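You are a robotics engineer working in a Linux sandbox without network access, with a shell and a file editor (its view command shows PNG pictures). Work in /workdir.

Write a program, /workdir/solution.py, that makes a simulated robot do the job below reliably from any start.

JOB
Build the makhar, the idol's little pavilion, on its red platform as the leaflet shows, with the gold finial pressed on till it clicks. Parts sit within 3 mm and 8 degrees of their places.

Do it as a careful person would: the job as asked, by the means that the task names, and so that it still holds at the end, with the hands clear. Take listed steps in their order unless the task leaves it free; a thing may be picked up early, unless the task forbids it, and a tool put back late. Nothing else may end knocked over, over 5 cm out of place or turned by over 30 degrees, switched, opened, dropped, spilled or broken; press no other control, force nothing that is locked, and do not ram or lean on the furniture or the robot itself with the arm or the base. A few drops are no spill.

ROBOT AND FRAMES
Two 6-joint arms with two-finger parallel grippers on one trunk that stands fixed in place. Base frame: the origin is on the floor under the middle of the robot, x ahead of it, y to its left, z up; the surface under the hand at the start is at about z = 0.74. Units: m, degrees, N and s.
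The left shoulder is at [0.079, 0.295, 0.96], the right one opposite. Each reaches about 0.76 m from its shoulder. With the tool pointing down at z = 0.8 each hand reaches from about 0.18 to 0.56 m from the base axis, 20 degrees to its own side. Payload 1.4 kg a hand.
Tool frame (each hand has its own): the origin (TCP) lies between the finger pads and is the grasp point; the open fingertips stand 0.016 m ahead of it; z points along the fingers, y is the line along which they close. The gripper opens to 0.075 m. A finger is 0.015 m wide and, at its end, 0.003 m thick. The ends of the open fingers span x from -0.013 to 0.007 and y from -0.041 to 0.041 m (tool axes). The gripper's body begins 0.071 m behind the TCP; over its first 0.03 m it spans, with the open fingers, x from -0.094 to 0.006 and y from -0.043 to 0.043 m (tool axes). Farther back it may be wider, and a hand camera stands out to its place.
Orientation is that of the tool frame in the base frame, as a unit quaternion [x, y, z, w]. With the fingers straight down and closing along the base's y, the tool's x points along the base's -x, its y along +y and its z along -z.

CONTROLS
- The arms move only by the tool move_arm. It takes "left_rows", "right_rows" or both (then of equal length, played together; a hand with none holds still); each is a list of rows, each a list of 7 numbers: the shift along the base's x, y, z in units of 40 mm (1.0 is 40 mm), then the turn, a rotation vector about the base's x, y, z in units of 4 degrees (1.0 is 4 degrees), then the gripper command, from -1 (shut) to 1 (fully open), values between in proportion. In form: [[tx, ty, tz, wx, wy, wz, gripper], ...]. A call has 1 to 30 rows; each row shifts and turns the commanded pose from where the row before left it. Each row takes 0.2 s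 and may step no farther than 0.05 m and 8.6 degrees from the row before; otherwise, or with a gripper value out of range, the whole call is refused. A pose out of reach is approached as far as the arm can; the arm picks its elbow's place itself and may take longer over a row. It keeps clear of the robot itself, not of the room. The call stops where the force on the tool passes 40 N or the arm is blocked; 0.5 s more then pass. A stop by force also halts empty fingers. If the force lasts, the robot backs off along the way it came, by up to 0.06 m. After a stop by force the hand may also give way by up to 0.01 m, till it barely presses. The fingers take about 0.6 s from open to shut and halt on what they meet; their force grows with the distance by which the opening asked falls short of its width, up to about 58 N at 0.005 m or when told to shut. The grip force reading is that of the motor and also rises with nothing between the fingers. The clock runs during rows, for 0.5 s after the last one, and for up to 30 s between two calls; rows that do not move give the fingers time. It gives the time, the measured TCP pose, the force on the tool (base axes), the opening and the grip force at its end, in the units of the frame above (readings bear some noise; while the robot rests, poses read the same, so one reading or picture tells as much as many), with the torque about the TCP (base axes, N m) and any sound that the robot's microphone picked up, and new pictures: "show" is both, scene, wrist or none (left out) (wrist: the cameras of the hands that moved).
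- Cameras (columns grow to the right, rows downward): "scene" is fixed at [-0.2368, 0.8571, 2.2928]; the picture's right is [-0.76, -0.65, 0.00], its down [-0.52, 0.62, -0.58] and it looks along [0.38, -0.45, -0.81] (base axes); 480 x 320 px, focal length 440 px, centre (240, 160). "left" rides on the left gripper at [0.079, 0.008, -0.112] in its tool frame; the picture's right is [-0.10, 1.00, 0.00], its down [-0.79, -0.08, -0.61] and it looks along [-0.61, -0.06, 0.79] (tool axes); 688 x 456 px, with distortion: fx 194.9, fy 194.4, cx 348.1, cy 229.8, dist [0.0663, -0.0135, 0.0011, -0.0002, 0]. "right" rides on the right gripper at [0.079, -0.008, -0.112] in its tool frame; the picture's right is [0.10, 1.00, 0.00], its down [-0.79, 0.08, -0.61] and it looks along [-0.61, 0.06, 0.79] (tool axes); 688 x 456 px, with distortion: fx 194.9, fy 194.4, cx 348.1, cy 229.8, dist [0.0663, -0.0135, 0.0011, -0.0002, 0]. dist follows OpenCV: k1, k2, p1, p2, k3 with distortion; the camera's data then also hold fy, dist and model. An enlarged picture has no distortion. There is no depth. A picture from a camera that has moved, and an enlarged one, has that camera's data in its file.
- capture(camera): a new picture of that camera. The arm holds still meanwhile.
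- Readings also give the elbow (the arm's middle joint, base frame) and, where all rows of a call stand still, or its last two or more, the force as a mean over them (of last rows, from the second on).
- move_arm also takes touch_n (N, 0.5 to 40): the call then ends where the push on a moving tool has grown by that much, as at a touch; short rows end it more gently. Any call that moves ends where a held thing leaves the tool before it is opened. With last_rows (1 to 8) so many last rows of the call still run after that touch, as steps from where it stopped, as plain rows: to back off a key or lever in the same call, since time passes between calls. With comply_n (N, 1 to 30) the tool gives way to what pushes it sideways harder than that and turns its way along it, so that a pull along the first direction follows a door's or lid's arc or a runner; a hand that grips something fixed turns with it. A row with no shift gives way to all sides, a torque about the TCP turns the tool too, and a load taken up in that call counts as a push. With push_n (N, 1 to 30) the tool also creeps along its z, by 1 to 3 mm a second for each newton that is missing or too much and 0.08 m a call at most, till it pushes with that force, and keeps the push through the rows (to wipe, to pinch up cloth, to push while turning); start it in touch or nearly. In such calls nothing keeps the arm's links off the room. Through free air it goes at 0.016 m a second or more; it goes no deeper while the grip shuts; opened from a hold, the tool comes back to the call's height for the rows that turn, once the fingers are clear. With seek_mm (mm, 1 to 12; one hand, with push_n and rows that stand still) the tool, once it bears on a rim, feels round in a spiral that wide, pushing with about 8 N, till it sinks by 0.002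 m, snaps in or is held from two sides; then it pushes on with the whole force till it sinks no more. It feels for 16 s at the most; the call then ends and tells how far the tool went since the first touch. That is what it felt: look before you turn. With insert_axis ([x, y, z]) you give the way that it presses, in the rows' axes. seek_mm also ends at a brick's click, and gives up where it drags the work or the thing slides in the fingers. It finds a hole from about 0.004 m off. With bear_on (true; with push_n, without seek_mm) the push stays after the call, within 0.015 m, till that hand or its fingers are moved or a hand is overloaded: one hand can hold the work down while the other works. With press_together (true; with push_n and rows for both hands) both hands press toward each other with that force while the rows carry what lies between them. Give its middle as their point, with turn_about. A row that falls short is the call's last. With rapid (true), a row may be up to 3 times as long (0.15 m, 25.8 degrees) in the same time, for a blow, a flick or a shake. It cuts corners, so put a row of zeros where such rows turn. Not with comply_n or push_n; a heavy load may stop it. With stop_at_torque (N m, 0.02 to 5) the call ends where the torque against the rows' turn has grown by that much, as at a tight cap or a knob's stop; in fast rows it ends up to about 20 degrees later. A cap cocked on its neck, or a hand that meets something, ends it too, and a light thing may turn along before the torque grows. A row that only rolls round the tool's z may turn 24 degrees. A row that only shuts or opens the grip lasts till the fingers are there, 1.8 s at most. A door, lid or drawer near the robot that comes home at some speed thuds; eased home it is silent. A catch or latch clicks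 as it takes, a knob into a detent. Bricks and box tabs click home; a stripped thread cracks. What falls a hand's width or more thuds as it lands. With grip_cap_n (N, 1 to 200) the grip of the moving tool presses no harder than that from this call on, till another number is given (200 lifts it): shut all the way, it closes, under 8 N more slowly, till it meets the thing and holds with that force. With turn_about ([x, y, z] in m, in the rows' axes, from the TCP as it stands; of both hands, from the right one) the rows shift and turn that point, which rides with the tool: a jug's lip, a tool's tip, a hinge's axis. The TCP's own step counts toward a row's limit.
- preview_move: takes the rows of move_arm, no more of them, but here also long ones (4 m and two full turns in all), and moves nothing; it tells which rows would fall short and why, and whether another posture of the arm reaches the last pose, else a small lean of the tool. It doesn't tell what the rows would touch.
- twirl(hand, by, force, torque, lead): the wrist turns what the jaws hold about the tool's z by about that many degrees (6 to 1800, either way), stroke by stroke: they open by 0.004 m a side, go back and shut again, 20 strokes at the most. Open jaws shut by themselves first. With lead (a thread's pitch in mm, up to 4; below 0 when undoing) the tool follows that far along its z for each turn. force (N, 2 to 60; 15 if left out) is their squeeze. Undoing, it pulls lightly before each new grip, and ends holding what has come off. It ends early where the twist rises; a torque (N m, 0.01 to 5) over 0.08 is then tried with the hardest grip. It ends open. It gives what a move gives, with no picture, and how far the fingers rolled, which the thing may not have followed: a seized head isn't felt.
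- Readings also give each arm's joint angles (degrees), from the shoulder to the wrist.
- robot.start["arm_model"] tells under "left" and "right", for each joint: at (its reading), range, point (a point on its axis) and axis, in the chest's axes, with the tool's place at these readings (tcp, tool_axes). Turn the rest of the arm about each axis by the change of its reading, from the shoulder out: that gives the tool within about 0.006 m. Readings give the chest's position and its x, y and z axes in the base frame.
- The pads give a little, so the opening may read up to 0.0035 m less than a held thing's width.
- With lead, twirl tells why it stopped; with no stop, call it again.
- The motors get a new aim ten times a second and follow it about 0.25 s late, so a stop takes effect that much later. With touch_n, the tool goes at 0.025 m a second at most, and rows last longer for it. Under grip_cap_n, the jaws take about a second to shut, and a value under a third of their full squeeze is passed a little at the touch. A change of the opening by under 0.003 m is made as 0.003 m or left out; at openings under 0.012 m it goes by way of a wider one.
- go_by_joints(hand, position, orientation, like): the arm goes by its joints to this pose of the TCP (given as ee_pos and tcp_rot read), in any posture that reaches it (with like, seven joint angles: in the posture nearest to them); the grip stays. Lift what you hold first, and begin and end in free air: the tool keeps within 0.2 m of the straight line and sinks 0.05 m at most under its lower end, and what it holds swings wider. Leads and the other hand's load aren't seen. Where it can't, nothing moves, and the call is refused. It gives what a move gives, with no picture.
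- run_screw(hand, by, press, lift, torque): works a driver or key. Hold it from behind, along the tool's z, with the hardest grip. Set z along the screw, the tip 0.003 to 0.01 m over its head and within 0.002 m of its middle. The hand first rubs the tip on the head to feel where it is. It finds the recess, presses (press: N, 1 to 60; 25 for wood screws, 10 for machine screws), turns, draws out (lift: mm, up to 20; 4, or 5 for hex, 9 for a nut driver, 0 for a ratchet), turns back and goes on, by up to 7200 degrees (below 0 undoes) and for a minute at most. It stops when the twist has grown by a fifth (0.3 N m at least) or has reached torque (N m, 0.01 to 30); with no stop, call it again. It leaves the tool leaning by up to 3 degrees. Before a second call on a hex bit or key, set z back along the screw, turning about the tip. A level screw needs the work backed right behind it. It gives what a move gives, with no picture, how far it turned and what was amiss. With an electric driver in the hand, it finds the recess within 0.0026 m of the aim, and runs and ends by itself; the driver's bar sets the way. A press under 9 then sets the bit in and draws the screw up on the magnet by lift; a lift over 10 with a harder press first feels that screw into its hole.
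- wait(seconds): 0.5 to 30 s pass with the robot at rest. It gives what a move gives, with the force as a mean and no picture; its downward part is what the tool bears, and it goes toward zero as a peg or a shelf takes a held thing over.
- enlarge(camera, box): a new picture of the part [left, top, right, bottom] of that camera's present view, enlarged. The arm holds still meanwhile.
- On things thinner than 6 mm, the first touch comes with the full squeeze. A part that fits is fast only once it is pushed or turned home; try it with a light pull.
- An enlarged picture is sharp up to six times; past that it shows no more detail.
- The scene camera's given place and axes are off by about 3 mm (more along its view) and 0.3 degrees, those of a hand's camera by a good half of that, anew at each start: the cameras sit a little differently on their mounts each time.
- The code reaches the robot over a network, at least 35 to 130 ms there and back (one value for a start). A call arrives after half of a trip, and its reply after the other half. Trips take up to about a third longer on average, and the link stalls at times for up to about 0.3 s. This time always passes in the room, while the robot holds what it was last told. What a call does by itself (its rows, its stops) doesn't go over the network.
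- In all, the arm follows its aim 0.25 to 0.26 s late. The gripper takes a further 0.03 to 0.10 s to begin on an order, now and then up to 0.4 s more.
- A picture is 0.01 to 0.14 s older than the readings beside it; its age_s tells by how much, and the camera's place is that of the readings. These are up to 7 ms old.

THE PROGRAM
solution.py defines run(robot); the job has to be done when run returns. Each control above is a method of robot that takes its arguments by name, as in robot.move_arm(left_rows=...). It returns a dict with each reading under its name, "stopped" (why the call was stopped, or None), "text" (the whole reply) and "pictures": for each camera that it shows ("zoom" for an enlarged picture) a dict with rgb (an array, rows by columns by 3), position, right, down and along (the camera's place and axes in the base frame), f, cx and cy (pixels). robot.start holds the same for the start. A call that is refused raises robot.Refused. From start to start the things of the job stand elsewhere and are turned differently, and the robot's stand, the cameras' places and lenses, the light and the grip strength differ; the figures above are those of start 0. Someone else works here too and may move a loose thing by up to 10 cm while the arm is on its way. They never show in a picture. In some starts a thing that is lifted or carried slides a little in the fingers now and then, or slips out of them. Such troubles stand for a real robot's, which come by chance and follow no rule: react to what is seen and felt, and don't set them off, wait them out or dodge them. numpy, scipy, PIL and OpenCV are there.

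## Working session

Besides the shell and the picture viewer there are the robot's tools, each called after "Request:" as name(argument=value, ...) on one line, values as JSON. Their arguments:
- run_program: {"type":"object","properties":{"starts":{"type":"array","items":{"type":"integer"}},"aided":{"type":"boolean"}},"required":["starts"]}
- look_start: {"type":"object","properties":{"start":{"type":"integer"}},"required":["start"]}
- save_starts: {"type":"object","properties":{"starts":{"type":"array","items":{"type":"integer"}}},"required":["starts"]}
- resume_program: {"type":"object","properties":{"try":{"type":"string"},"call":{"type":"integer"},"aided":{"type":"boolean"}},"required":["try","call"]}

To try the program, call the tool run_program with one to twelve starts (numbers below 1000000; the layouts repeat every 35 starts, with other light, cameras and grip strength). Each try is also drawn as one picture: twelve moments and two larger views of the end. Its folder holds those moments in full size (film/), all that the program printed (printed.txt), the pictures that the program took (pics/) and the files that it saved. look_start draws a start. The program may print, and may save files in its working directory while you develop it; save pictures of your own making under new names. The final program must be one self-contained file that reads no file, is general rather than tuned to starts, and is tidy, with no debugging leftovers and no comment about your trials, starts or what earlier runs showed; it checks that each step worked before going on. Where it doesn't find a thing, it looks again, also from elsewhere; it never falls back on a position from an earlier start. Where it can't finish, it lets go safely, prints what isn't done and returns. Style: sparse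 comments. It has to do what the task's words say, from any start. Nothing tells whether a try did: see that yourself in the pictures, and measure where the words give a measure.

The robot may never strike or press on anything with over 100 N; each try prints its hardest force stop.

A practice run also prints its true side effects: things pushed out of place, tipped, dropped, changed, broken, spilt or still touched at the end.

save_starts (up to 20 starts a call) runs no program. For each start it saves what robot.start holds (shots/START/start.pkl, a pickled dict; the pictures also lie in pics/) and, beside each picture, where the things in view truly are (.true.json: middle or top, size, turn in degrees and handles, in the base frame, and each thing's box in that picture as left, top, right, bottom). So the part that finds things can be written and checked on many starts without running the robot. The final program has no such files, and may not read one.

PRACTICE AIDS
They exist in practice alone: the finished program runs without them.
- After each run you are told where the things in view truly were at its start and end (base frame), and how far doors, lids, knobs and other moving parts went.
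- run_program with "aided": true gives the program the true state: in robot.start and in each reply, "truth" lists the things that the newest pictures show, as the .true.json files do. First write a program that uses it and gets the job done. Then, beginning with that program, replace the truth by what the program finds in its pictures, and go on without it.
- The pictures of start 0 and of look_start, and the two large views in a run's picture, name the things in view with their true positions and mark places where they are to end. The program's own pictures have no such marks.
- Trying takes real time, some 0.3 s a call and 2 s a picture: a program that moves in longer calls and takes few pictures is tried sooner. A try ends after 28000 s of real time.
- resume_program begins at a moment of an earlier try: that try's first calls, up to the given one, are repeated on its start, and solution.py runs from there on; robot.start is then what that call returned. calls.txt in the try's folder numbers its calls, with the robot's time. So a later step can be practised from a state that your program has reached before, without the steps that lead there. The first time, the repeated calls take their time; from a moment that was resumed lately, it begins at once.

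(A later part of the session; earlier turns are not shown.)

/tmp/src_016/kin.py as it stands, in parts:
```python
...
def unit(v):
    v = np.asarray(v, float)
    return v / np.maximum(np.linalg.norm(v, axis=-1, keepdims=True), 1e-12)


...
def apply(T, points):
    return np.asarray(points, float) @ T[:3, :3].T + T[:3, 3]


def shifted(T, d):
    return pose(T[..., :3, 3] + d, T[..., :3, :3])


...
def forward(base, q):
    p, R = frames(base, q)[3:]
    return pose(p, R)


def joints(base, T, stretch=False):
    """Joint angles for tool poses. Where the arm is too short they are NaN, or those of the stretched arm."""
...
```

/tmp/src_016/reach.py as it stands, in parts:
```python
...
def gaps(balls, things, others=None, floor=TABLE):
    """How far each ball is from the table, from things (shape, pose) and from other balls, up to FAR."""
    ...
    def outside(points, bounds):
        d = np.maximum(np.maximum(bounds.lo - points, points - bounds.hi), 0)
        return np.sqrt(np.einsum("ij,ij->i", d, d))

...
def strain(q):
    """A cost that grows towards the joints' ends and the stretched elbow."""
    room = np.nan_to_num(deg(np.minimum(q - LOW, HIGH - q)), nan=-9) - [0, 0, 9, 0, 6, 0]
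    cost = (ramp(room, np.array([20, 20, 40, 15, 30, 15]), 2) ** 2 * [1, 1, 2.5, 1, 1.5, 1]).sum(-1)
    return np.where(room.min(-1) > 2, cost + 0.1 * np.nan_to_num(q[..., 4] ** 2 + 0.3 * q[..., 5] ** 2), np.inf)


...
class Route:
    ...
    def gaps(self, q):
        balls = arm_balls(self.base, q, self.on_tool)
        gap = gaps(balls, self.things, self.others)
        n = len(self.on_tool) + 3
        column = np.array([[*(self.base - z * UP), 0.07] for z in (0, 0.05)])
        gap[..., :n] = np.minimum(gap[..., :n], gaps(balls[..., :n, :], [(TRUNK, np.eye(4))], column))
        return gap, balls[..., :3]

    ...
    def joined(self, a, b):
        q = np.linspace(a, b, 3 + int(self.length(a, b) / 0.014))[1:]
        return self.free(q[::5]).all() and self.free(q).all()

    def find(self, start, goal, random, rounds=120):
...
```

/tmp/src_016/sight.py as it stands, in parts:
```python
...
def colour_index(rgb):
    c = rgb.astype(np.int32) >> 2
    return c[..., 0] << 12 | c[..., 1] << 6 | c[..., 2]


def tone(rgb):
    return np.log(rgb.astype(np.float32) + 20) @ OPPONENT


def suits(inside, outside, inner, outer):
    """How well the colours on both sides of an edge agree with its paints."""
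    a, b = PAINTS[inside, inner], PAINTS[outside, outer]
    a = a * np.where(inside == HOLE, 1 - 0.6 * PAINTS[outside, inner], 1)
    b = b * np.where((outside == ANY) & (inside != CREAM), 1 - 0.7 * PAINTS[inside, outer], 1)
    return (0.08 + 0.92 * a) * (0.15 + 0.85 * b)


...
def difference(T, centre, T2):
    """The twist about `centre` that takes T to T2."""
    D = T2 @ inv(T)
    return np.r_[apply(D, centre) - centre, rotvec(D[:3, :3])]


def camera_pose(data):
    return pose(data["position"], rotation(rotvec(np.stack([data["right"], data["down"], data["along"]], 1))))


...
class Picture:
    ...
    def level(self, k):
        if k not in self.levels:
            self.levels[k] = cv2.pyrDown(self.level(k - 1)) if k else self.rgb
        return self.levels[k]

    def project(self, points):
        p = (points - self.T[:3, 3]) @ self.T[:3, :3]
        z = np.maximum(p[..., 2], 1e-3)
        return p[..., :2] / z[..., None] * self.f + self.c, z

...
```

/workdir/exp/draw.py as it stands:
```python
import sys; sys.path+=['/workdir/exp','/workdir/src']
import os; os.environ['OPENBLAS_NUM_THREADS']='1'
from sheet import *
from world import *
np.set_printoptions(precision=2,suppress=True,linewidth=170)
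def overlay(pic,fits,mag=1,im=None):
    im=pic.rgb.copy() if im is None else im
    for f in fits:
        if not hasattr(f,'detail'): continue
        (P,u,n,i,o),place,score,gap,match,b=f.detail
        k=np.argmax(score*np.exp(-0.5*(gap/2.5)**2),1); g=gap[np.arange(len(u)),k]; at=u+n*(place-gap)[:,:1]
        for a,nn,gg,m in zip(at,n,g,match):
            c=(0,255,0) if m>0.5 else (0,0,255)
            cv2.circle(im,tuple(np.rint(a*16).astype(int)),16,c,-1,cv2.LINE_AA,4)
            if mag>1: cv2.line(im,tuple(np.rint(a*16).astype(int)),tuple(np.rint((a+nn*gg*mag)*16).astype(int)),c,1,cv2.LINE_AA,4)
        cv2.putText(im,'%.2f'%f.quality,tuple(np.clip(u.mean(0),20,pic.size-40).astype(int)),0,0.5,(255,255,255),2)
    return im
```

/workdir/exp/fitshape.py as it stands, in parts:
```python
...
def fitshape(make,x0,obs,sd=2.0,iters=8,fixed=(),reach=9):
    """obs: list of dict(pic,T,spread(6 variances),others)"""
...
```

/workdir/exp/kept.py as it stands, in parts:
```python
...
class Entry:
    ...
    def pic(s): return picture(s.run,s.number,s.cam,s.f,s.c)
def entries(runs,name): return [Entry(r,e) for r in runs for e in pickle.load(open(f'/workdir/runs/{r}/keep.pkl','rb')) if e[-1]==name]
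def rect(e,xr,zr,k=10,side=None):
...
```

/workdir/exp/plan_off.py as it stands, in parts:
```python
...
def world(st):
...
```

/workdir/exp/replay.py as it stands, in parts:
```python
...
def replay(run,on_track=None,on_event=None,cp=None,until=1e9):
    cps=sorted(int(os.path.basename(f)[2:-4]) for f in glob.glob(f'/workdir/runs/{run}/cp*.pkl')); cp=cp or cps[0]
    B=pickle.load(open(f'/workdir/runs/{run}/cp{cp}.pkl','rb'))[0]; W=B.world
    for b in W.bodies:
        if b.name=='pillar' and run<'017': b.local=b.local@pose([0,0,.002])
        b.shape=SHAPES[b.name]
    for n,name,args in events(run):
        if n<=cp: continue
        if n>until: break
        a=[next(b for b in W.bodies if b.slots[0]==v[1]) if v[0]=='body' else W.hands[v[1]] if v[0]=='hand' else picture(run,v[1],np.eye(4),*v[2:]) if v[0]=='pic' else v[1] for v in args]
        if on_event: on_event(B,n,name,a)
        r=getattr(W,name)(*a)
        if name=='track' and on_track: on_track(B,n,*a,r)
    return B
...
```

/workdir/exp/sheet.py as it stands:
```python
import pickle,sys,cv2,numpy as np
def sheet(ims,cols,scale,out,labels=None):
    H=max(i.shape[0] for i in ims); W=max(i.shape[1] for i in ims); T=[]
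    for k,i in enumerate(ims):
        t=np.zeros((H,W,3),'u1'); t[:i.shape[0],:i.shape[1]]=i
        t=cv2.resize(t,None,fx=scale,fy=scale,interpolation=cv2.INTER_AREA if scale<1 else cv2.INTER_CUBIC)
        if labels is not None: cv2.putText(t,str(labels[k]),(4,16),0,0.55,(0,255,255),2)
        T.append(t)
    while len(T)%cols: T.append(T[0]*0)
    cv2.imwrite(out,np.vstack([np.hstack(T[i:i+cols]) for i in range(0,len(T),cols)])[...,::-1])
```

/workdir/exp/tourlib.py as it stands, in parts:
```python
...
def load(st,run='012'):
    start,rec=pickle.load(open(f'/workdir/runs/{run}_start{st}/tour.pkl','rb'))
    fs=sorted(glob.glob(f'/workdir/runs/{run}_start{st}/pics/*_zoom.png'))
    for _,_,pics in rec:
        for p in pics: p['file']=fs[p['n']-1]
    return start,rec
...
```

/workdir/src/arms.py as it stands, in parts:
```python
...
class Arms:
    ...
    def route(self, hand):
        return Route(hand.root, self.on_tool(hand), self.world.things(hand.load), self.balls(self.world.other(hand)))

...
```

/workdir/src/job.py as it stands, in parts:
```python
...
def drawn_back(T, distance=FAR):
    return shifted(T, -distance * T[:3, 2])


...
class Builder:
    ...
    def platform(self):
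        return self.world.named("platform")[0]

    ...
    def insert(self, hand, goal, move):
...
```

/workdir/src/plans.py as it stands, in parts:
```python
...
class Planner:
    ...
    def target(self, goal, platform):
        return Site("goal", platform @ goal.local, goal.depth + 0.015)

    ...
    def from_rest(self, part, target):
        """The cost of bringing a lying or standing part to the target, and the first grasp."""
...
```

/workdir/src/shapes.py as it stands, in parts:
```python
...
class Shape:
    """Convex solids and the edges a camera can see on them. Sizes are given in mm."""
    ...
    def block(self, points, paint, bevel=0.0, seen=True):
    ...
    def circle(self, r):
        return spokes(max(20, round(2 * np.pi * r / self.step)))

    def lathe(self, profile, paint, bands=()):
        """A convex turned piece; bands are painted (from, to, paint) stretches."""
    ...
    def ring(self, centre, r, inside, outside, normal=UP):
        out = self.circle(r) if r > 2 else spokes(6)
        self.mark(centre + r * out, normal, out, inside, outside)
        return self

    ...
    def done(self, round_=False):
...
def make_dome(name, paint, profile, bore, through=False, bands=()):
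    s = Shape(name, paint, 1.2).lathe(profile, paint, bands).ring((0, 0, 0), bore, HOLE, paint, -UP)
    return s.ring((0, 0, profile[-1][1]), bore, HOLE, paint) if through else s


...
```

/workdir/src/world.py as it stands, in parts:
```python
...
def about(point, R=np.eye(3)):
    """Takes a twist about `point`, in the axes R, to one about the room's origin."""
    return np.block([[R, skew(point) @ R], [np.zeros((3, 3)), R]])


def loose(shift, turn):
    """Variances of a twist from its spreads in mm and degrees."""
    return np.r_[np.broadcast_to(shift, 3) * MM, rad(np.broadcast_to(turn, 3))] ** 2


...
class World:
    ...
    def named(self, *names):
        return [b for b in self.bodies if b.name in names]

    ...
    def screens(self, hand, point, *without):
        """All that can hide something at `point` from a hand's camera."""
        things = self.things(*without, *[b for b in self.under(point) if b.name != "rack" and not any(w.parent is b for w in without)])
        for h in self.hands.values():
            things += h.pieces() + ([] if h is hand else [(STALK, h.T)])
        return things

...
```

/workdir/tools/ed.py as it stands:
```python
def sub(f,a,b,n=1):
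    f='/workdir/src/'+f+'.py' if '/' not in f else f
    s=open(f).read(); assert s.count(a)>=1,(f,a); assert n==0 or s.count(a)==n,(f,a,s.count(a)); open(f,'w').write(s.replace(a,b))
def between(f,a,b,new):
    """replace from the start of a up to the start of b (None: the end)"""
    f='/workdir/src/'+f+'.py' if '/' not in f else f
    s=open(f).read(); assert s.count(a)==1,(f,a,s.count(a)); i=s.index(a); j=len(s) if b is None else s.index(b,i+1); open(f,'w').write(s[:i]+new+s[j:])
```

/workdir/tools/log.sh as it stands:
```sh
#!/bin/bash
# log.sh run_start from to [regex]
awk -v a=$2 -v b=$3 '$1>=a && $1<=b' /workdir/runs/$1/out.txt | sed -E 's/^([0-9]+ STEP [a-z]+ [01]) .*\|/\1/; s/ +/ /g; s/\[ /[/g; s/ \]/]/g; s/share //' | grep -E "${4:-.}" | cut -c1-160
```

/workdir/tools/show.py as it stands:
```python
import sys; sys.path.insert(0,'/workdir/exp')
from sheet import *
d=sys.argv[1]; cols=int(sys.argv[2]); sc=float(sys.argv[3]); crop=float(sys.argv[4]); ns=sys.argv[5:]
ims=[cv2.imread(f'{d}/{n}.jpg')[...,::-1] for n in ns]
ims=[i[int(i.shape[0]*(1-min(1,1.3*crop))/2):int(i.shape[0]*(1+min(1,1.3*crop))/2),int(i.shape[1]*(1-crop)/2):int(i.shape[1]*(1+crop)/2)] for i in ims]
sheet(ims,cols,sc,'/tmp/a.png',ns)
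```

```bash
cd /workdir && tools/log.sh 018_start2 0 175 "seat" | grep -v TOUR | cut -c1-130; tools/log.sh 018_start5 405 414 | head -16;  tools/log.sh 018_start5 170 191 | cut -c1-120
```

```text
22 IDENT left [0.31 0.18] seat n 144 q 0.69 s 2 tilt 171 {'seat': 0.69} #18
43 LOOK right seat 0.88 n 146 q 0.77 s 6 [-0.67 2.07 -1.84 -6.77 -21.52 0.84] 3 #38
59 LOOK left seat 0.84 n 109 q 0.72 s 2 [1.17 1.47 -3.07 0.34 0.05 0.14] #56
117 IDENT left [0.3 0.19] seat n 119 q 0.63 s 3 tilt 170 {'seat': 0.63} #91
117 LOOK left seat 1.00 n 143 q 0.79 s 3 [-2.16 -0.86 0.95 -0.19 0.02 0.18] #92
127 CHECKPOINT seat real 115 cpu 11 sim 68
127 PLAN seat [3.5]
127 PICK seat left rest [0.3 0.19 0.77] lean 11 grasp [1.09 0. 1.46] [0.26 -0. 0.97]
129 LOOK left seat 1.00 n 102 q 0.72 s 4 [1.25 -2.1 -0.45 -0.08 0.2 -0.17] #98
131 LOOK left seat 1.00 n 126 q 0.70 s 2 [0.01 0.19 -0.93 0.28 0.85 0.01] #99
136 LOOK left seat 0.78 n 110 q 0.77 s 1 [0.31 -0.19 -0.43 0.69 1.5 0.58] #100
137 PICK seat right air [0.3 -0.01 1.13] lean 62 grasp [-8.47 0. 18.11] [0.61 -0. -0.79]
139 LOOK right seat 0.88 n 103 q 0.89 s 6 [-0.4 0.33 1.43 -1.35 -0.48 0.92] #101
141 LOOK right seat 0.85 n 104 q 0.66 s 1 [-0.33 -0.18 0.15 -0.63 -0.06 0.18] #102
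147 LOOK right seat 0.88 n 94 q 0.85 s 1 [-0.29 0.01 0.17 -0.33 0.23 0.48] #103
147 INSERT seat right [0. 0.01 0.03] lean 38 [44.67 49.14 83.03 24.21 -30.09 49.5]
152 LOOK right seat 0.88 n 94 q 0.88 s 1 [-0.42 0.05 0.45 -0.02 0.17 0.06] #106
154 LOOK left seat 0.71 n 88 q 0.78 s 0 [-0.05 0.47 0.1 0.09 -0.15 0.11] #108
157 LOOK right seat 0.88 n 94 q 0.85 s 0 [-0.16 0.02 0.09 -0.14 0.16 -0.06] #110
159 LOOK left seat 0.71 n 86 q 0.71 s 2 [-0.49 0.23 0.23 -0.44 -0.04 -0.09] #112
165 LOOK right seat 0.88 n 94 q 0.82 s 0 [-0.04 -0.02 0.05 -0.04 0.15 -0.] #114
167 LOOK left seat 0.71 n 84 q 0.75 s 12 [-0.73 -0.4 0.39 1.03 -1.13 1.04] #116
175 LOOK right seat 0.88 n 94 q 0.87 s 1 [0.47 -0.09 -0.25 -0.08 0.46 -0.12] #118
405 STEP right 1 [-0.18 0.1 0.78 0.23 -0.06 0.06]
405 SEATED [-0.08 0.49 -0.22 0.23 -0.06 0.06]
408 STEP right 0 [2.03 0.58 2.01 0.28 -0.45 -0.19]
409 STEP right 0 [0.82 1.04 1.59 0.47 -0.23 -0.01]
410 LOOK right platform 0.41 n 221 q 0.93 s 4 [-1.01 0.99 0.01 -0.06 0.01 -0.01] #223
411 LOOK right pillar 0.89 n 245 q 0.83 s 0 [0.11 0.28 -0.19 -0.23 -0.5 -0.] #224
412 LOOK left platform 0.42 n 234 q 0.86 s 2 [0.11 0.67 0.41 0.1 0.03 -0.04] #225
413 LOOK left pillar 0.93 n 300 q 0.87 s 11 [-0.65 -0.11 -0.24 -0.32 0.68 -0.] #226
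413 PLACED pillar [0.48 0.13] [0.52 -0.24 -0.04 -0.12 -0.03 0.] 0
413 CHECKPOINT pillar real 547 cpu 23 sim 346
413 PLAN pillar [0.2]
413 PICK pillar right rest [0.55 -0.34 0.87] lean 23 grasp [-1.24 -0. 100.84] [-0.38 -0. -0.92]
414 TRAVEL left 2 [0.26 0.44 1.03] [-0.59 -1.03 1.58 -0.13 -0.2 -0.03]
414 TROUBLE no free way for the right arm
414 PLAN pillar [0.2]
414 PICK pillar right rest [0.55 -0.34 0.87] lean 23 grasp [-1.24 -0. 100.84] [-0.38 -0. -0.92]
170 LOOK right platform 0.68 n 300 q 0.96 s 8 [0.19 -1.48 0.2 -0.12 0.13 -0.02] #118
171 LOOK right back panel 0.76 n 48 q 0.84 s 0 [-0.06 0.2 -0.18 0.09 -0.12 0.21] #119
172 LOOK left platform 0.69 n 300 q 0.86 s 1 [-0.02 0.03 -0.14 0.05 -0.12 0.06] #120
173 LOOK left back panel 0.83 n 121 q 0.99 s 1 [-0.21 -0.06 0.16 -0.17 -0.14 0.11] #121
173 HOVER [-0.06 0.63 3.95 0.21 -0.18 0.06] sd [0.16 0.23 0.2]
174 STEP right 1 [0.89 0.34 4.85 0.03 -0.47 -0.12]
175 BEAR right 2.5 [0.73 -0.32 -0.75 -0.27 -0.13 -0.09] [2.3, 1.0, -0.2] w 5.2
176 BEAR right 5 [-0.24 -1. -7.69 -0.57 0.41 -0.11] [-3.0, -2.4, 0.1] w 5.2
176 ENTRY [-0.9 -1.91 -11.56 -0.57 0.41 -0.11]
177 STEP right 1 [0.37 -0.17 0.82 -0.12 -0.18 0.04]
177 SEATED [0.66 -0.36 -0.17 -0.12 -0.18 0.04]
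180 STEP right 0 [-0.35 -0.51 -1.15 -0.33 0.24 0.09]
181 STEP right 0 [-0.53 1.08 -0.57 -0.13 0.22 0.21]
182 LOOK right platform 0.74 n 300 q 0.93 s 2 [0.36 0.09 0.91 0.07 -0.08 -0.04] #122
183 LOOK right back panel 0.91 n 52 q 0.84 s 14 [0.16 3.71 0.12 -3.13 0.34 -0.11] #123
184 LOOK left platform 0.69 n 300 q 0.87 s 1 [0.05 0.22 -0.27 0.02 -0.03 0.04] #124
185 LOOK left back panel 0.62 n 89 q 0.97 s 0 [-0.38 -0.19 0.11 -0.06 0.38 0.17] #125
186 TRAVEL right 3 [0.49 -0.14 0.91] [2.33 1.7 2.94 -0.17 -0.76 0.06]
187 LOOK right platform 0.47 n 300 q 0.91 s 2 [0.54 -0.43 0.84 0.1 -0.18 -0.01] #126
188 LOOK right back panel 0.69 n 93 q 0.95 s 1 [-0.22 1.23 0.24 -0.3 0.1 0.61] #127
189 TRAVEL left 2 [0.31 -0.04 0.92] [0.82 1.78 -2.14 0.25 0.55 0.]
190 LOOK left platform 0.83 n 300 q 0.80 s 3 [-0.87 -1.1 1.5 -0.08 0.09 0.15] #128
191 LOOK left back panel 0.90 n 52 q 0.97 s 0 [-0.07 -0.91 -0.02 0.05 0.01 -0.4] #129
191 PLACED back panel [3.09 3.48] [-0.19 -0.58 -0.22 -3.47 -0.12 0.07] 0
191 TROUBLE the back panel doesn't sit right
191 PLAN back panel [0.4]
191 PICK back panel left rest [0.43 -0.05 0.85] lean 23 grasp [-5.07 -0. 92.4] [0.38 0. -0.92]
```

```bash
cd /workdir && sed -i 's/        if n<=cp: continue/        if n<cp or n==cp and name!="take": continue/' exp/replay.py && cat > /tmp/d3.py <<'E'
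import sys; sys.path.insert(0,'/workdir/exp')
from replay import *
run=sys.argv[1]; out=[]
def on_track(B,n,pic,hand,body,fit):
    W=B.world; p=W.named('back panel')[0]
    if p.parent is B.platform and body.name in('platform','pillar','back panel'):
        g=B.platform.T@B.goals[1].local; pic.T=hand.camera; sc=W.screens(hand,p.centre,p)
        c=apply(g,p.shape.centre); A=about(g[:3,3]-c,g[:3,:3]); S=(A*loose(.5,[3,.3,.3]))@A.T
        f=pic.fit(p.shape,g,S,sc)
        if f.count>70 and f.quality>.8:
            d=np.linalg.solve(A,np.linalg.solve(np.linalg.inv(S)+f.info,f.info@difference(g,c,f.T))); out.append('%d:%.1f'%(n,deg(d[3])))
replay(run,on_track); print(' '.join(out))
E
for s in 3 8; do OPENBLAS_NUM_THREADS=1 python3 /tmp/d3.py 018_start$s & done; wait; python3 tools/show.py runs/018_start2/k 3 0.8 0.6 18 91 98
```

```text
182:2.5 183:2.6 234:4.6 239:4.4 268:4.7 273:4.9 275:4.6 284:4.8 286:4.6 297:4.6 300:4.9 306:4.8 307:4.8 318:4.7 319:4.7 366:4.4 402:4.6 426:4.8 442:4.7 450:4.3 451:4.6 570:4.8 571:4.9 573:4.9 581:4.7 582:4.8
289:0.3 378:-4.9 411:-4.7 430:-4.9 431:-4.8 434:-4.8 435:-4.8 444:-4.8 445:-4.8 462:-4.7 468:-4.8 482:-4.8 572:-4.8 574:-4.8 580:-4.7 613:-4.6 614:-4.5 621:-4.6 622:-4.5 652:-4.5 660:-4.3
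```

View /tmp/a.png

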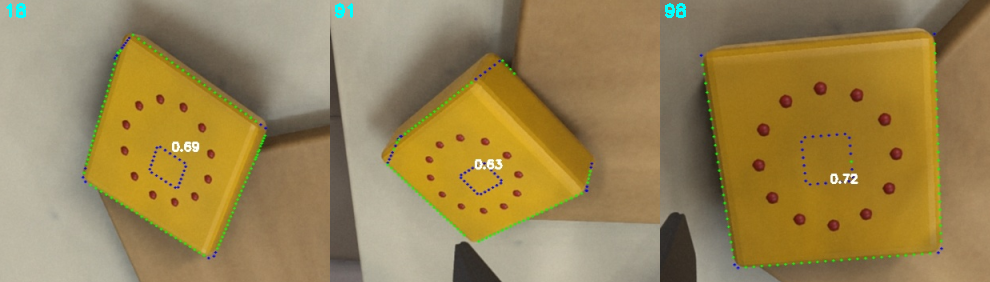

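```bash
cd /workdir && cat > /tmp/d4.py <<'E'
import sys; sys.path.insert(0,'/workdir/exp')
from replay import *
B=replay('018_start5',cp=413); W=B.world; A=B.arms; h=W.hands['right']
goal=[g for g in B.goals if g.name=='pillar' and not g.part][0]; part=[b for b in W.named('pillar') if not b.placed][0]
c,m=B.planner.from_rest(part,B.planner.target(goal,B.platform.T))
R=A.route(h); ends=joints(h.root,np.array([h.T,drawn_back(m.tool)]),True); print(deg(ends),strain(ends))
g,cen=R.gaps(ends); print(g.min(1)*1000,g.argmin(1)-len(TOOL),h.T[:3,3],h.T[:3,2],h.T[:3,0])
print([b.T[:3,3].round(3) for b in W.named('pillar')])
R.ends=g,cen
for e in (0,1):
    T=forward(h.root,ends[e])
    for name,d in (('up',UP),('back',-T[:3,2]),('in',unit((h.root-T[:3,3])*[1,1,0]))):
        print(e,name,[(int(R.joined(ends[e],q)),round(R.gaps(q)[0].min()*1000)) for s in (.02,.04,.08,.12) for q in [joints(h.root,shifted(T,s*d),True)]])
import time
for k in range(4):
    t=time.time(); p=R.find(*ends,A.random,600); print(p and len(p),time.time()-t)
E
OPENBLAS_NUM_THREADS=1 python3 /tmp/d4.py
```

```text
[[ 62.82  11.38 127.43  10.56 -55.2   55.66]
 [  9.43  47.54  59.65  70.38 -22.61 -95.69]] [0.14 0.12]
[17.8   7.76] [-72 -62] [ 0.32 -0.04  0.89] [ 0.86 -0.12 -0.49] [-0.48  0.09 -0.87]
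[array([ 0.36, -0.04,  0.77]), array([ 0.55, -0.34,  0.77]), array([ 0.5 , -0.18,  0.77]), array([ 0.51, -0.07,  0.77])]
0 up [(0, 16), (0, 15), (0, 23), (0, 40)]
0 back [(1, 22), (0, 5), (0, -21), (0, -44)]
0 in [(1, 25), (0, 11), (0, -17), (0, -46)]
1 up [(0, 4), (0, 12), (0, 17), (0, 40)]
1 back [(0, 8), (0, 15), (0, 35), (0, 40)]
1 in [(0, 1), (0, 13), (0, 23), (0, 40)]
5 2.011425733566284
None 1.7870802879333496
None 1.876373291015625
6 0.44122982025146484
```

```bash
cd /workdir && for s in 0 2 3 5 8 31; do echo "== $s"; tools/log.sh 018_start$s 90 950 "LOOK.*(\] (1.5|3|6|12)|MISS) #" | sed -E 's/LOOK //; s/ [0-9.]+ n / n/' | head -14 | cut -c1-110; done
```

```text
== 0
188 right railing n94 q 0.40 s 20 [0.46 -0.1 -2.25 0.24 -0.54 0.7] MISS #121
196 right railing n96 q 0.35 s 3 [1.21 0.05 -0.36 -0.19 -0.46 -0.34] MISS #125
600 right corner dome n96 q 0.78 s 44 [4.36 -0.62 -0.26 5.15 3.79 -0.07] 1.5 #297
632 right corner dome n118 q 0.73 s 9 [4.72 -3.31 -2.89 7.39 5.56 0.03] 1.5 #310
637 left corner dome n110 q 0.64 s 4 [-2.02 0.93 1.3 -7.67 -7.05 -0.] 1.5 #312
639 right corner dome n121 q 0.77 s 7 [3.86 -4.93 -1.35 6.85 6.43 0.08] 1.5 #314
675 right corner dome n121 q 0.77 s 28 [3.94 -11.87 -1.36 7.4 3.41 0.12] 3 #328
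693 right platform n236 q 0.81 s 20 [0.45 -1.34 0.28 -0.86 -0.01 -0.07] 1.5 #334
710 right corner dome n78 q 0.70 s 6 [2.04 -4.92 0.95 7.1 3.21 -0.09] 1.5 #342
== 2
114 right finial n76 q 0.64 s 16 [-0.15 -2.92 -0.65 21.75 -2.9 0.21] 1.5 #90
== 3
121 left corner dome n133 q 0.53 s 12 [-1.72 2.37 5.21 -0.7 1.7 0.01] MISS #94
190 left corner dome n139 q 0.52 s 14 [-1.21 -1.64 4.67 -1.03 1.49 0.] MISS #132
314 right railing n98 q 0.51 s 1 [0.3 -0. -0.14 0.02 0.09 -0.15] MISS #192
600 right arch n59 q 0.94 s 11 [0.39 -2.38 -4.48 -2.59 0.14 -1.2] 1.5 #304
728 right corner dome n98 q 0.77 s 39 [1.82 -2.91 1.18 6.41 3.75 0.04] 1.5 #357
732 left corner dome n106 q 0.48 s 10 [-1.86 0.67 -0.55 -3.1 -1.52 0.01] MISS #358
766 right corner dome n100 q 0.84 s 55 [3.81 -2.49 -1.38 5.77 5.87 0.09] 1.5 #370
769 left corner dome n113 q 0.52 s 8 [-1.33 0.38 0.54 -2.97 -2.08 -0.01] MISS #371
803 right corner dome n137 q 0.71 s 31 [3.46 -12.41 -0.37 7.23 3.81 -0.06] 6 #384
807 left corner dome n109 q 0.71 s 16 [-5.26 7.76 0.25 -7.15 -3.5 -0.01] 3 #386
809 right corner dome n134 q 0.70 s 16 [4.74 -8.31 -1.1 7.52 3.4 0.06] 1.5 #388
== 5
== 8
241 right railing n64 q 0.44 s 1 [-0.19 0.09 -0.3 0.07 0.13 0.07] MISS #145
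473 right arch n113 q 0.47 s 1 [0.04 -0.46 -0.22 -0.17 -0.04 0.01] MISS #245
522 right arch n107 q 0.43 s 1 [-0.01 0.24 0.12 -0.03 -0.15 0.16] MISS #267
615 left corner dome n115 q 0.52 s 8 [-1.08 0.49 -0.13 -1.9 -2.52 0.] MISS #303
639 left corner dome n123 q 0.44 s 2 [0.75 1.02 1.12 2.13 -2.06 0.01] MISS #311
668 left corner dome n120 q 0.41 s 1 [0.15 0.13 -0.51 0.56 -2.57 0.01] MISS #323
673 left corner dome n124 q 0.49 s 0 [-0.45 0.37 -0.47 -0.74 -1.1 0.] MISS #326
680 left corner dome n115 q 0.45 s 29 [-1.64 0.82 -0.19 -4.52 -3.88 0.03] MISS #330
713 left corner dome n150 q 0.88 s 23 [-0.29 -14.8 -7.24 14.98 -15.2 -38.97] 6 #340
747 right corner dome n117 q 0.48 s 0 [0.01 -0.08 -0.01 -0.05 0.22 0.] MISS #350
751 right corner dome n124 q 0.44 s 2 [0.3 0.27 0.11 1.24 -0.56 -0.] MISS #354
== 31
101 left corner dome n132 q 0.52 s 6 [-0.37 -2.71 3.78 -0.18 1. 0.01] MISS #85
639 left corner dome n115 q 0.00 s 0 [-0.12 -0.18 -0.2 -0.09 0. -0.] MISS #313
641 left corner dome n122 q 0.00 s 0 [-0.11 -0.52 -0.05 -0.15 -0.16 0.] MISS #314
649 left corner dome n123 q 0.00 s 0 [-0.14 1.26 -0.17 2.67 2.52 -0.] MISS #318
```

```bash
cd /workdir && cat > tools/show2.py <<'E'
"""show2.py cols scale crop run:n run:n ..."""
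import sys; sys.path.insert(0,'/workdir/exp')
from sheet import *
cols=int(sys.argv[1]); sc=float(sys.argv[2]); crop=float(sys.argv[3]); ns=sys.argv[4:]; ims=[]; run=None
for a in ns:
    if ':' in a: run,a=a.split(':'); run=run.replace('_','_start')
    ims.append(cv2.resize(cv2.imread(f'/workdir/runs/{run}/k/{a}.jpg')[...,::-1],(688,452)))
ims=[i[int(i.shape[0]*(1-min(1,1.3*crop))/2):int(i.shape[0]*(1+min(1,1.3*crop))/2),int(i.shape[1]*(1-crop)/2):int(i.shape[1]*(1+crop)/2)] for i in ims]
sheet(ims,cols,sc,'/tmp/a.png',ns)
E
python3 tools/show2.py 4 0.95 0.5 018_0:312 314 328 018_8:323 350 018_0:121 018_8:245 267
```

```text
(no output)
```

View /tmp/a.png

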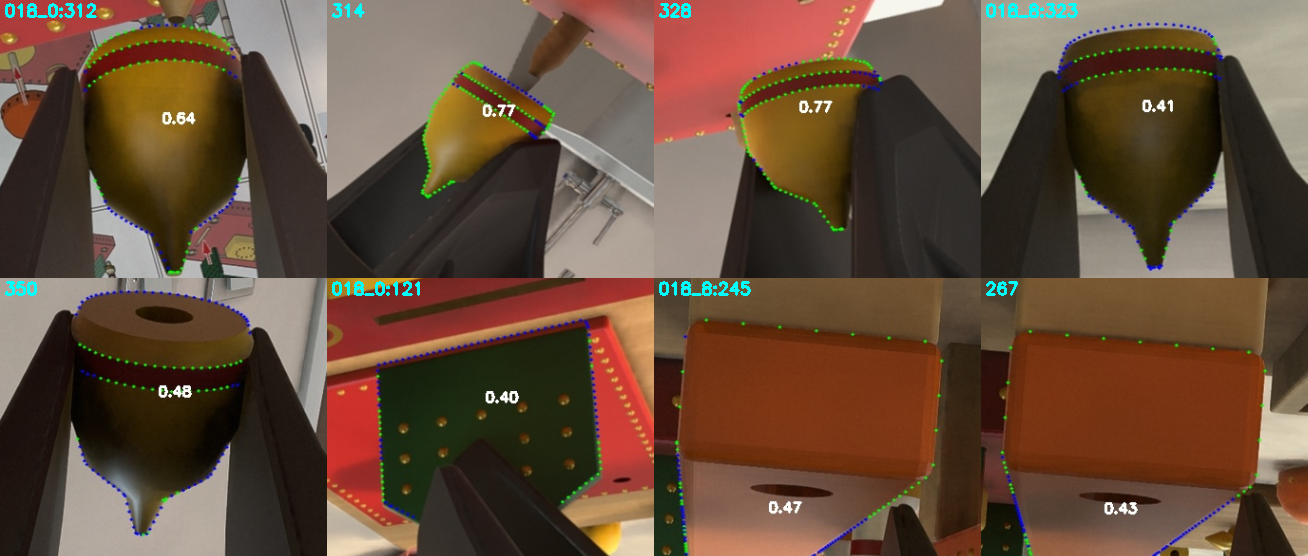

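```bash
cd /workdir && cat exp/fit4.py exp/fitshape.py; grep -h "PLACED \(roof\|corner\|orange\|green\)" runs/018_*/out.txt | sed -E 's/ +/ /g' | cut -d' ' -f3- | sort | cut -c1-80 | awk 'NR%2==0 || !/corner/'
```

```text
from kept import *
from fitshape import fitshape
R=['016_start0','016_start3','016_start31']
def obs(name,n,pick=lambda e:True):
    E=[e for e in entries(R,name) if e.q>.55 and norm(e.eye)<.4 and pick(e)]; E=E[::max(1,len(E)//n)]
    return [dict(pic=e.pic(),T=e.T,spread=loose(1.5,1.5),others=[]) for e in E]
def pil(x):
    s=Shape("pillar",CREAM)
    s.lathe([(x[0],x[1]),(x[2],x[3]),(x[2],0)],CREAM)
    s.lathe([(x[4],0),(x[4],x[5]),(x[6],x[7])],CREAM,[(x[8],x[9],YELLOW)])
    s.lathe([(x[6],x[7]),(x[6],x[10])],CREAM,[(x[11],x[12],RED),(x[13],x[14],RED),(x[15],x[16],RED)])
    s.lathe([(x[6],x[10]),(x[17],x[18]),(x[17],150)],CREAM,[(x[19],x[20],YELLOW)])
    return s.lathe([(x[21],150),(x[21],x[22]),(x[23],x[24])],WOOD).done(True)
if __name__=='__main__':
    O=obs('pillar',36,lambda e:e.T[2,3]>.78)+obs('pillar',16,lambda e:e.T[2,3]<.78)
    for o in O: o['T']=o['T']@pose([0,0,.002])
    fitshape(pil,[3.7,-16,6,-12.1,13,8.1,8.5,16.4,1,7,134.1,22,27,72,77,120,125,12,144.1,143,149,3.5,190.1,1.3,195.2],O,sd=1)
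from draw import *
from scipy.spatial import cKDTree
def load(st):
    S=pickle.load(open(f'/workdir/runs/007_start{st}/shots.pkl','rb'))
    if st==13: S+=pickle.load(open(f'/workdir/runs/008_start{st}/shots.pkl','rb'))
    V=pickle.load(open(f'/tmp/views{st}.pkl','rb'))
    for v in V:
        v['pic']=Picture(S[v['i']]['pic']); v['pic'].T=v['T']
        T,w=v['hands'][v['cam']]
        v['screens']=[(PALM,T)]+[(FINGERS[k],T@pose([0,k*w/2,0])) for k in(-1,1)]
    return {v['i']:v for v in V}
def dense(pic,shape,T):
    e=shape.edges(apply(inv(T),pic.T[:3,3])); P=apply(T,e[:,:3]); u,z=pic.project(P)
    S=pic.slopes(u,z)@T[:3,:3]; n=unit((S@e[:,3:6,None])[:,::-1,0]*[1,-1]); n*=np.sign((n*(S@e[:,6:9,None])[:,:,0]).sum(1,keepdims=True))
    return P,u,n
def fitshape(make,x0,obs,sd=2.0,iters=8,fixed=(),reach=9):
    """obs: list of dict(pic,T,spread(6 variances),others)"""
    x0=np.array(x0,float); x=x0.copy(); sd=np.broadcast_to(sd,x.shape).astype(float).copy(); sd[list(fixed)]=1e-3
    for o in obs: o['d']=np.zeros(6)
    for it in range(iters):
        sh=make(x); alt=[make(x+0.05*np.eye(len(x))[k]) for k in range(len(x))]
        A=np.diag(1/sd**2); b=(x0-x)/sd**2; qs=[]
        for o in obs:
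            pic=o['pic']; prior=np.diag(1/o['spread'])
            if it==0: f=pic.fit(sh,o['T'],np.diag(o['spread']),o['others'])
            else: f=pic.refine(sh,o['T'],prior,o['d'],o['others'],[(0,9)])
            o['fit']=f
            if not f.count: continue
            qs.append(f.quality); c=apply(o['T'],sh.centre); o['d']=difference(o['T'],c,f.T)
            out=pic.outline(sh,f.T,o['others'],3,600); P,u,n=out[:3]
            if len(u)<12: continue
            place,score=pic.crossings(out,0,reach); sig=np.geomspace(reach/2,1.2,iters)[it]
            w=score*np.exp(-.5*(place/sig)**2); w/=w.sum(1,keepdims=True)+0.1; g=(w*place).sum(1)/(w.sum(1)+1e-9); w=w.sum(1)/sig**2*0.3
            J=[]
            for s in alt:
                P2,u2,n2=dense(pic,s,f.T); k=cKDTree(np.hstack([P2*1000,n2*3])).query(np.hstack([P*1000,n*3]))[1]
                j=((u2[k]-u)*n).sum(1)/0.05; J.append(np.where(abs(j)<1.6*pic.f*0.001/pic.project(P)[1],j,0))
            al=(n[:,None]@pic.slopes(*pic.project(P)))[:,0]; K=np.hstack([al,np.cross(P-c,al)]); J=np.array(J).T
            M=np.linalg.inv((K.T*w)@K+prior); B=(J.T*w)@K
            A+=(J.T*w)@J-B@M@B.T; b+=J.T@(w*g)-B@M@(K.T@(w*g)-prior@o['d'])
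        x=x+np.linalg.solve(A,b)
    print('q',np.round(np.percentile(qs,[10,50,90]),2),'\n x',x,'\n sd',np.sqrt(np.diag(np.linalg.inv(A))))
    return x
def show(obs,cols=3,scale=0.9,out='/tmp/a.png'):
    sheet([overlay(o['pic'],[o['fit']],4) for o in obs],cols,scale,out)
corner dome [0.94 1.51] [-0.48 -0.64 -0.66 0.07 1.51 0. ] 0
corner dome [1.02 1.85] [-0.82 -0.57 -0.6 0.63 1.74 0.01] 0
corner dome [1.1 2.87] [-1.38 -0.45 -0.24 1.34 2.54 0.03] 0
corner dome [1.34 1.36] [ 0.73 -0.64 0.06 1.14 0.75 0.01] 0
corner dome [1.6 2.03] [-1.56 -1.08 -0.1 0.54 1.95 0.01] 0
corner dome [2.28 2.18] [ 0.69 -1.46 0.53 2.03 0.81 0.01] 0
green dome [2.26 0.73] [ 0.2 -0.2 2.25 -0.7 -0.2 0. ] 0
green dome [2.82 0.63] [ 0.31 -1.32 2.53 -0.59 -0.22 0. ] 0
orange dome [1.31 0.38] [ 1.13 0.72 0.32 -0.01 -0.38 0. ] 0
orange dome [2.03 0.39] [-1.57 -1.22 0.43 -0.32 -0.21 0. ] 0
roof [0.45 0.24] [-0.19 -0.11 0.23 0.11 -0.2 0.08] 0
roof [0.74 0.13] [ 0.45 -0.68 -0.06 -0.13 -0. -0.02] 0
roof [0.76 0.43] [ 0.83 0.35 0.2 0.18 -0.17 -0.35] 0
roof [1.01 0.27] [ 0.9 -0.16 0.01 0.25 0.07 0.04] 0
```

```bash
cd /workdir/exp && cat > /tmp/d5.py <<'E'
import sys; sys.path.insert(0,'/workdir/exp')
from kept import *
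R=['018_start0','018_start3','018_start8']; ims=[]
def side(name,k=0): return sorted([e for e in entries(R,name) if e.T[2,3]>.9 and norm(e.eye)<.27],key=lambda e:abs(unit(e.eye-[0,0,.012])[2]))[k]
for name,k,xr,zr,m in (('corner dome',0,(-16,16),(-4,36),10),('corner dome',3,(-16,16),(-4,36),10),('orange dome',0,(-33,33),(-15,35),8),('green dome',0,(-33,33),(-25,25),8),('green dome',2,(-33,33),(-25,25),8)):
    e=side(name,k); print(e.run,e.n,deg(np.arcsin(unit(e.eye-[0,0,.012])[2])).round(),norm(e.eye).round(2)); ims.append(rect(e,xr,zr,m))
a=np.hstack(ims[:3]); b=np.hstack(ims[3:]); b=np.pad(b,((0,0),(0,a.shape[1]-b.shape[1]),(0,0)))
cv2.imwrite('/tmp/a.png',np.vstack([a,b])[...,::-1])
E
python3 /tmp/d5.py
```

```text
018_start3 358 4.0 0.15
018_start8 357 -10.0 0.18
018_start3 411 18.0 0.15
018_start3 426 17.0 0.15
018_start3 433 23.0 0.19
```

View /tmp/a.png

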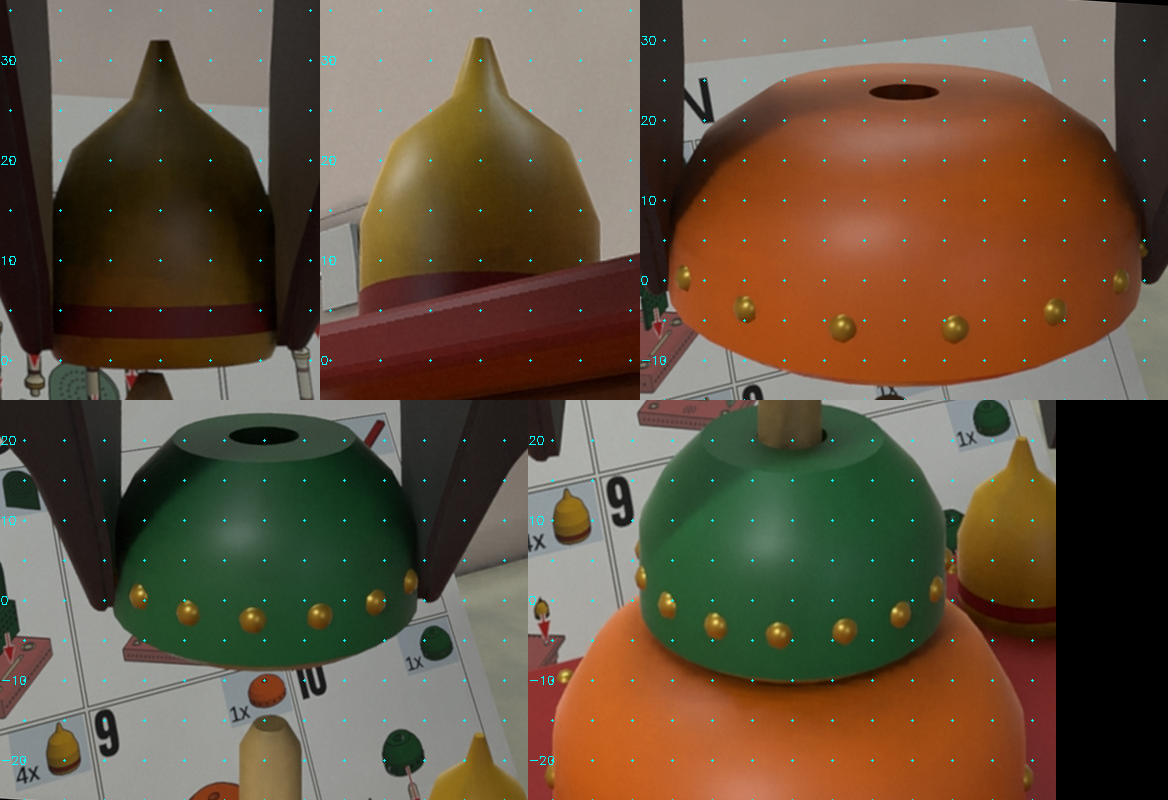

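```bash
cd /workdir && python3 - <<'E'
import sys; sys.path.insert(0,'tools')
from ed import *
between('sight','        steps = np.arange(-reach - 3, reach + 4)','        best = np.argsort(-score, axis=1)','''        steps = np.r_[-reach - 6:reach + 4]
        line = u[:, None] / 2 ** k + n[:, None] * steps[:, None]
        across = (n[:, ::-1] * [1, -1])[:, None]
        rgb = sum(cv2.remap(self.level(k), (line + s * across).astype(np.float32), None, cv2.INTER_LINEAR,
                            borderMode=cv2.BORDER_REPLICATE).astype(np.float32) for s in (-1, 0, 1)) / 3
        slope = norm((rgb[:, 7:-2] - rgb[:, 5:-4]) @ OPPONENT, axis=2)
        index, tones = colour_index(rgb), tone(rgb)
        step = norm(tones[:, 7:-2] - tones[:, 5:-4], axis=2)
        # a rim mirrors its surroundings, so the paint may show only a little farther in
        near, deep = (suits(inside[:, None], outside[:, None], inner, index[:, 8:-1]) for inner in (index[:, 4:-5], index[:, :-9]))
        score = step ** 2 / (step ** 2 + 0.05 ** 2) * np.maximum(near, 0.6 * deep * (outside == ANY)[:, None])
        score *= np.sqrt(slope / (cv2.dilate(slope, np.ones((1, 9))) + 1e-6))
        left, mid, right = slope[:, :-2], slope[:, 1:-1], slope[:, 2:]
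        score = score[:, 1:-1] * ((mid >= left) & (mid > right))
        place = steps[7:-4] + np.clip(0.5 * (right - left) / (2 * mid - left - right + 1e-6), -0.5, 0.5)
''')
E
cat > exp/fit5.py <<'E'
from replay import *
from fitshape import fitshape
def collect(runs,names):
    O=collections.defaultdict(list)
    for run in runs:
        def on_track(B,n,pic,hand,body,fit):
            if body.name in names and norm(body.centre-pic.T[:3,3])<.3 and fit.count>50:
                p=Picture({'rgb':pic.rgb,'f':pic.f,'cx':pic.c[0]+.5,'cy':pic.c[1]+.5},pic.T)
                O[body.name].append(dict(pic=p,T=body.T,spread=loose(3,4),others=[t for t in B.world.screens(hand,body.centre,body) if norm(t[1][:3,3]-body.centre)<.2]))
        replay(run,on_track,until=953)
    return O
def cor(x): return make_dome("corner dome",YELLOW,[(x[0],0),(12,x[1]),(12,x[2]),(x[3],x[4]),(x[5],x[6])],x[7],bands=[(x[8],x[9],RED)]).lathe([(x[5],x[6]),(x[10],x[11])],YELLOW).done(True)
def big(name,paint,r): return lambda x:make_dome(name,paint,[(x[0],0),(r,x[1]),(r,x[2]),(x[3],x[4]),(x[5],x[6])],x[7],True).done(True)
def fin(x): return make_dome("finial",GOLD,[(x[0],0),(11,x[1]),(11,x[2]),(x[3],x[4])],4.4).lathe([(x[3],x[4]),(x[5],x[6]),(x[7],x[8])],GOLD).done(True)
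def roof(x):
    s=Shape("roof",RED,4).block(box(x[0],x[1],(0,x[2])),RED,1.5)
    for a,b in POSTS: s.ring((a,b,x[2]),4,HOLE,RED).ring((a,b,0),4,HOLE,RED,-UP)
    s.step=2
    return s.lathe([(x[3],x[2]),(x[3],x[4])],YELLOW).lathe([(x[5],x[4]),(x[5],x[6]),(x[7],x[8])],WOOD).done()
if __name__=='__main__':
    O=collect(['018_start0','018_start3','018_start8'],('corner dome','orange dome','green dome','finial','roof')); print({k:len(v) for k,v in O.items()})
    fitshape(cor,[11,1.5,13,9,21,3,26,3.9,3.8,7,.9,32],O['corner dome'][::3],sd=1)
    fitshape(big('orange dome',ORANGE,29),[27,1.7,11.6,25,18.6,17.7,24.5,4.4],O['orange dome'][:36],sd=2)
    fitshape(big('green dome',GREEN,19),[18.3,2,10,16.8,15.2,11.6,20.6,4.4],O['green dome'],sd=2)
    fitshape(fin,[9,3,15,5,21,6,26,1,38],O['finial'],sd=1)
    fitshape(roof,[102,79,6,25,26,4,81,2.5,84],O['roof'][::2],sd=1)
E
cd exp && python3 fit5.py
```

```text
{'roof': 27, 'corner dome': 106, 'orange dome': 27, 'green dome': 12, 'finial': 22}
q [0.79 0.9  0.95] 
 x [10.93  2.47 12.63  9.03 20.71  2.9  26.06  3.75  2.97  5.89  1.03 31.79] 
 sd [0.05 0.14 0.14 0.06 0.09 0.05 0.08 0.08 0.03 0.03 0.04 0.07]
q [0.73 0.94 0.96] 
 x [27.    1.39 11.23 24.96 18.27 17.33 23.35  4.37] 
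 sd [0.09 0.06 0.11 0.07 0.12 0.09 0.08 0.02]
q [0.76 0.85 0.92] 
 x [18.94  1.95  9.96 16.4  15.02 11.37 20.16  4.39] 
 sd [0.06 1.89 0.2  0.15 0.22 0.07 0.08 0.04]
q [0.89 0.96 0.99] 
 x [ 9.07  3.58 15.08  5.1  21.14  5.95 26.29  0.82 38.27] 
 sd [0.06 0.1  0.09 0.09 0.14 0.05 0.15 0.09 0.18]
q [0.89 0.95 0.96] 
 x [101.82  78.96   5.95  24.94  26.07   3.94  81.16   2.27  84.15] 
 sd [0.11 0.13 0.16 0.06 0.17 0.04 0.51 0.35 0.28]
```

```bash
cd /workdir && cat > /tmp/d6.py <<'E'
import sys; sys.path.insert(0,'/workdir/exp')
from kept import *
ims=[]
for s in range(35):
    st=pickle.load(open(f'/workdir/shots/{s}/start.pkl','rb')); d=st['pictures']['scene']; p=Picture(d,camera_pose(d))
    y,x=np.meshgrid(np.arange(1.0,-1.0,-.0075),np.arange(1.0,.12,-.0075))
    u=p.project(np.stack([x,y,0*x+.75],-1))[0]; im=cv2.remap(p.rgb,u.astype('f4'),None,cv2.INTER_LINEAR)
    for b in (.3,-.3): cv2.circle(im,(int((1-b)/.0075),int((1-.06)/.0075)),int(.6/.0075),(0,255,255),1)
    ims.append(im)
sheet(ims,5,1,'/tmp/a.png',[str(s) for s in range(35)])
E
python3 /tmp/d6.py
```

```text
(no output)
```

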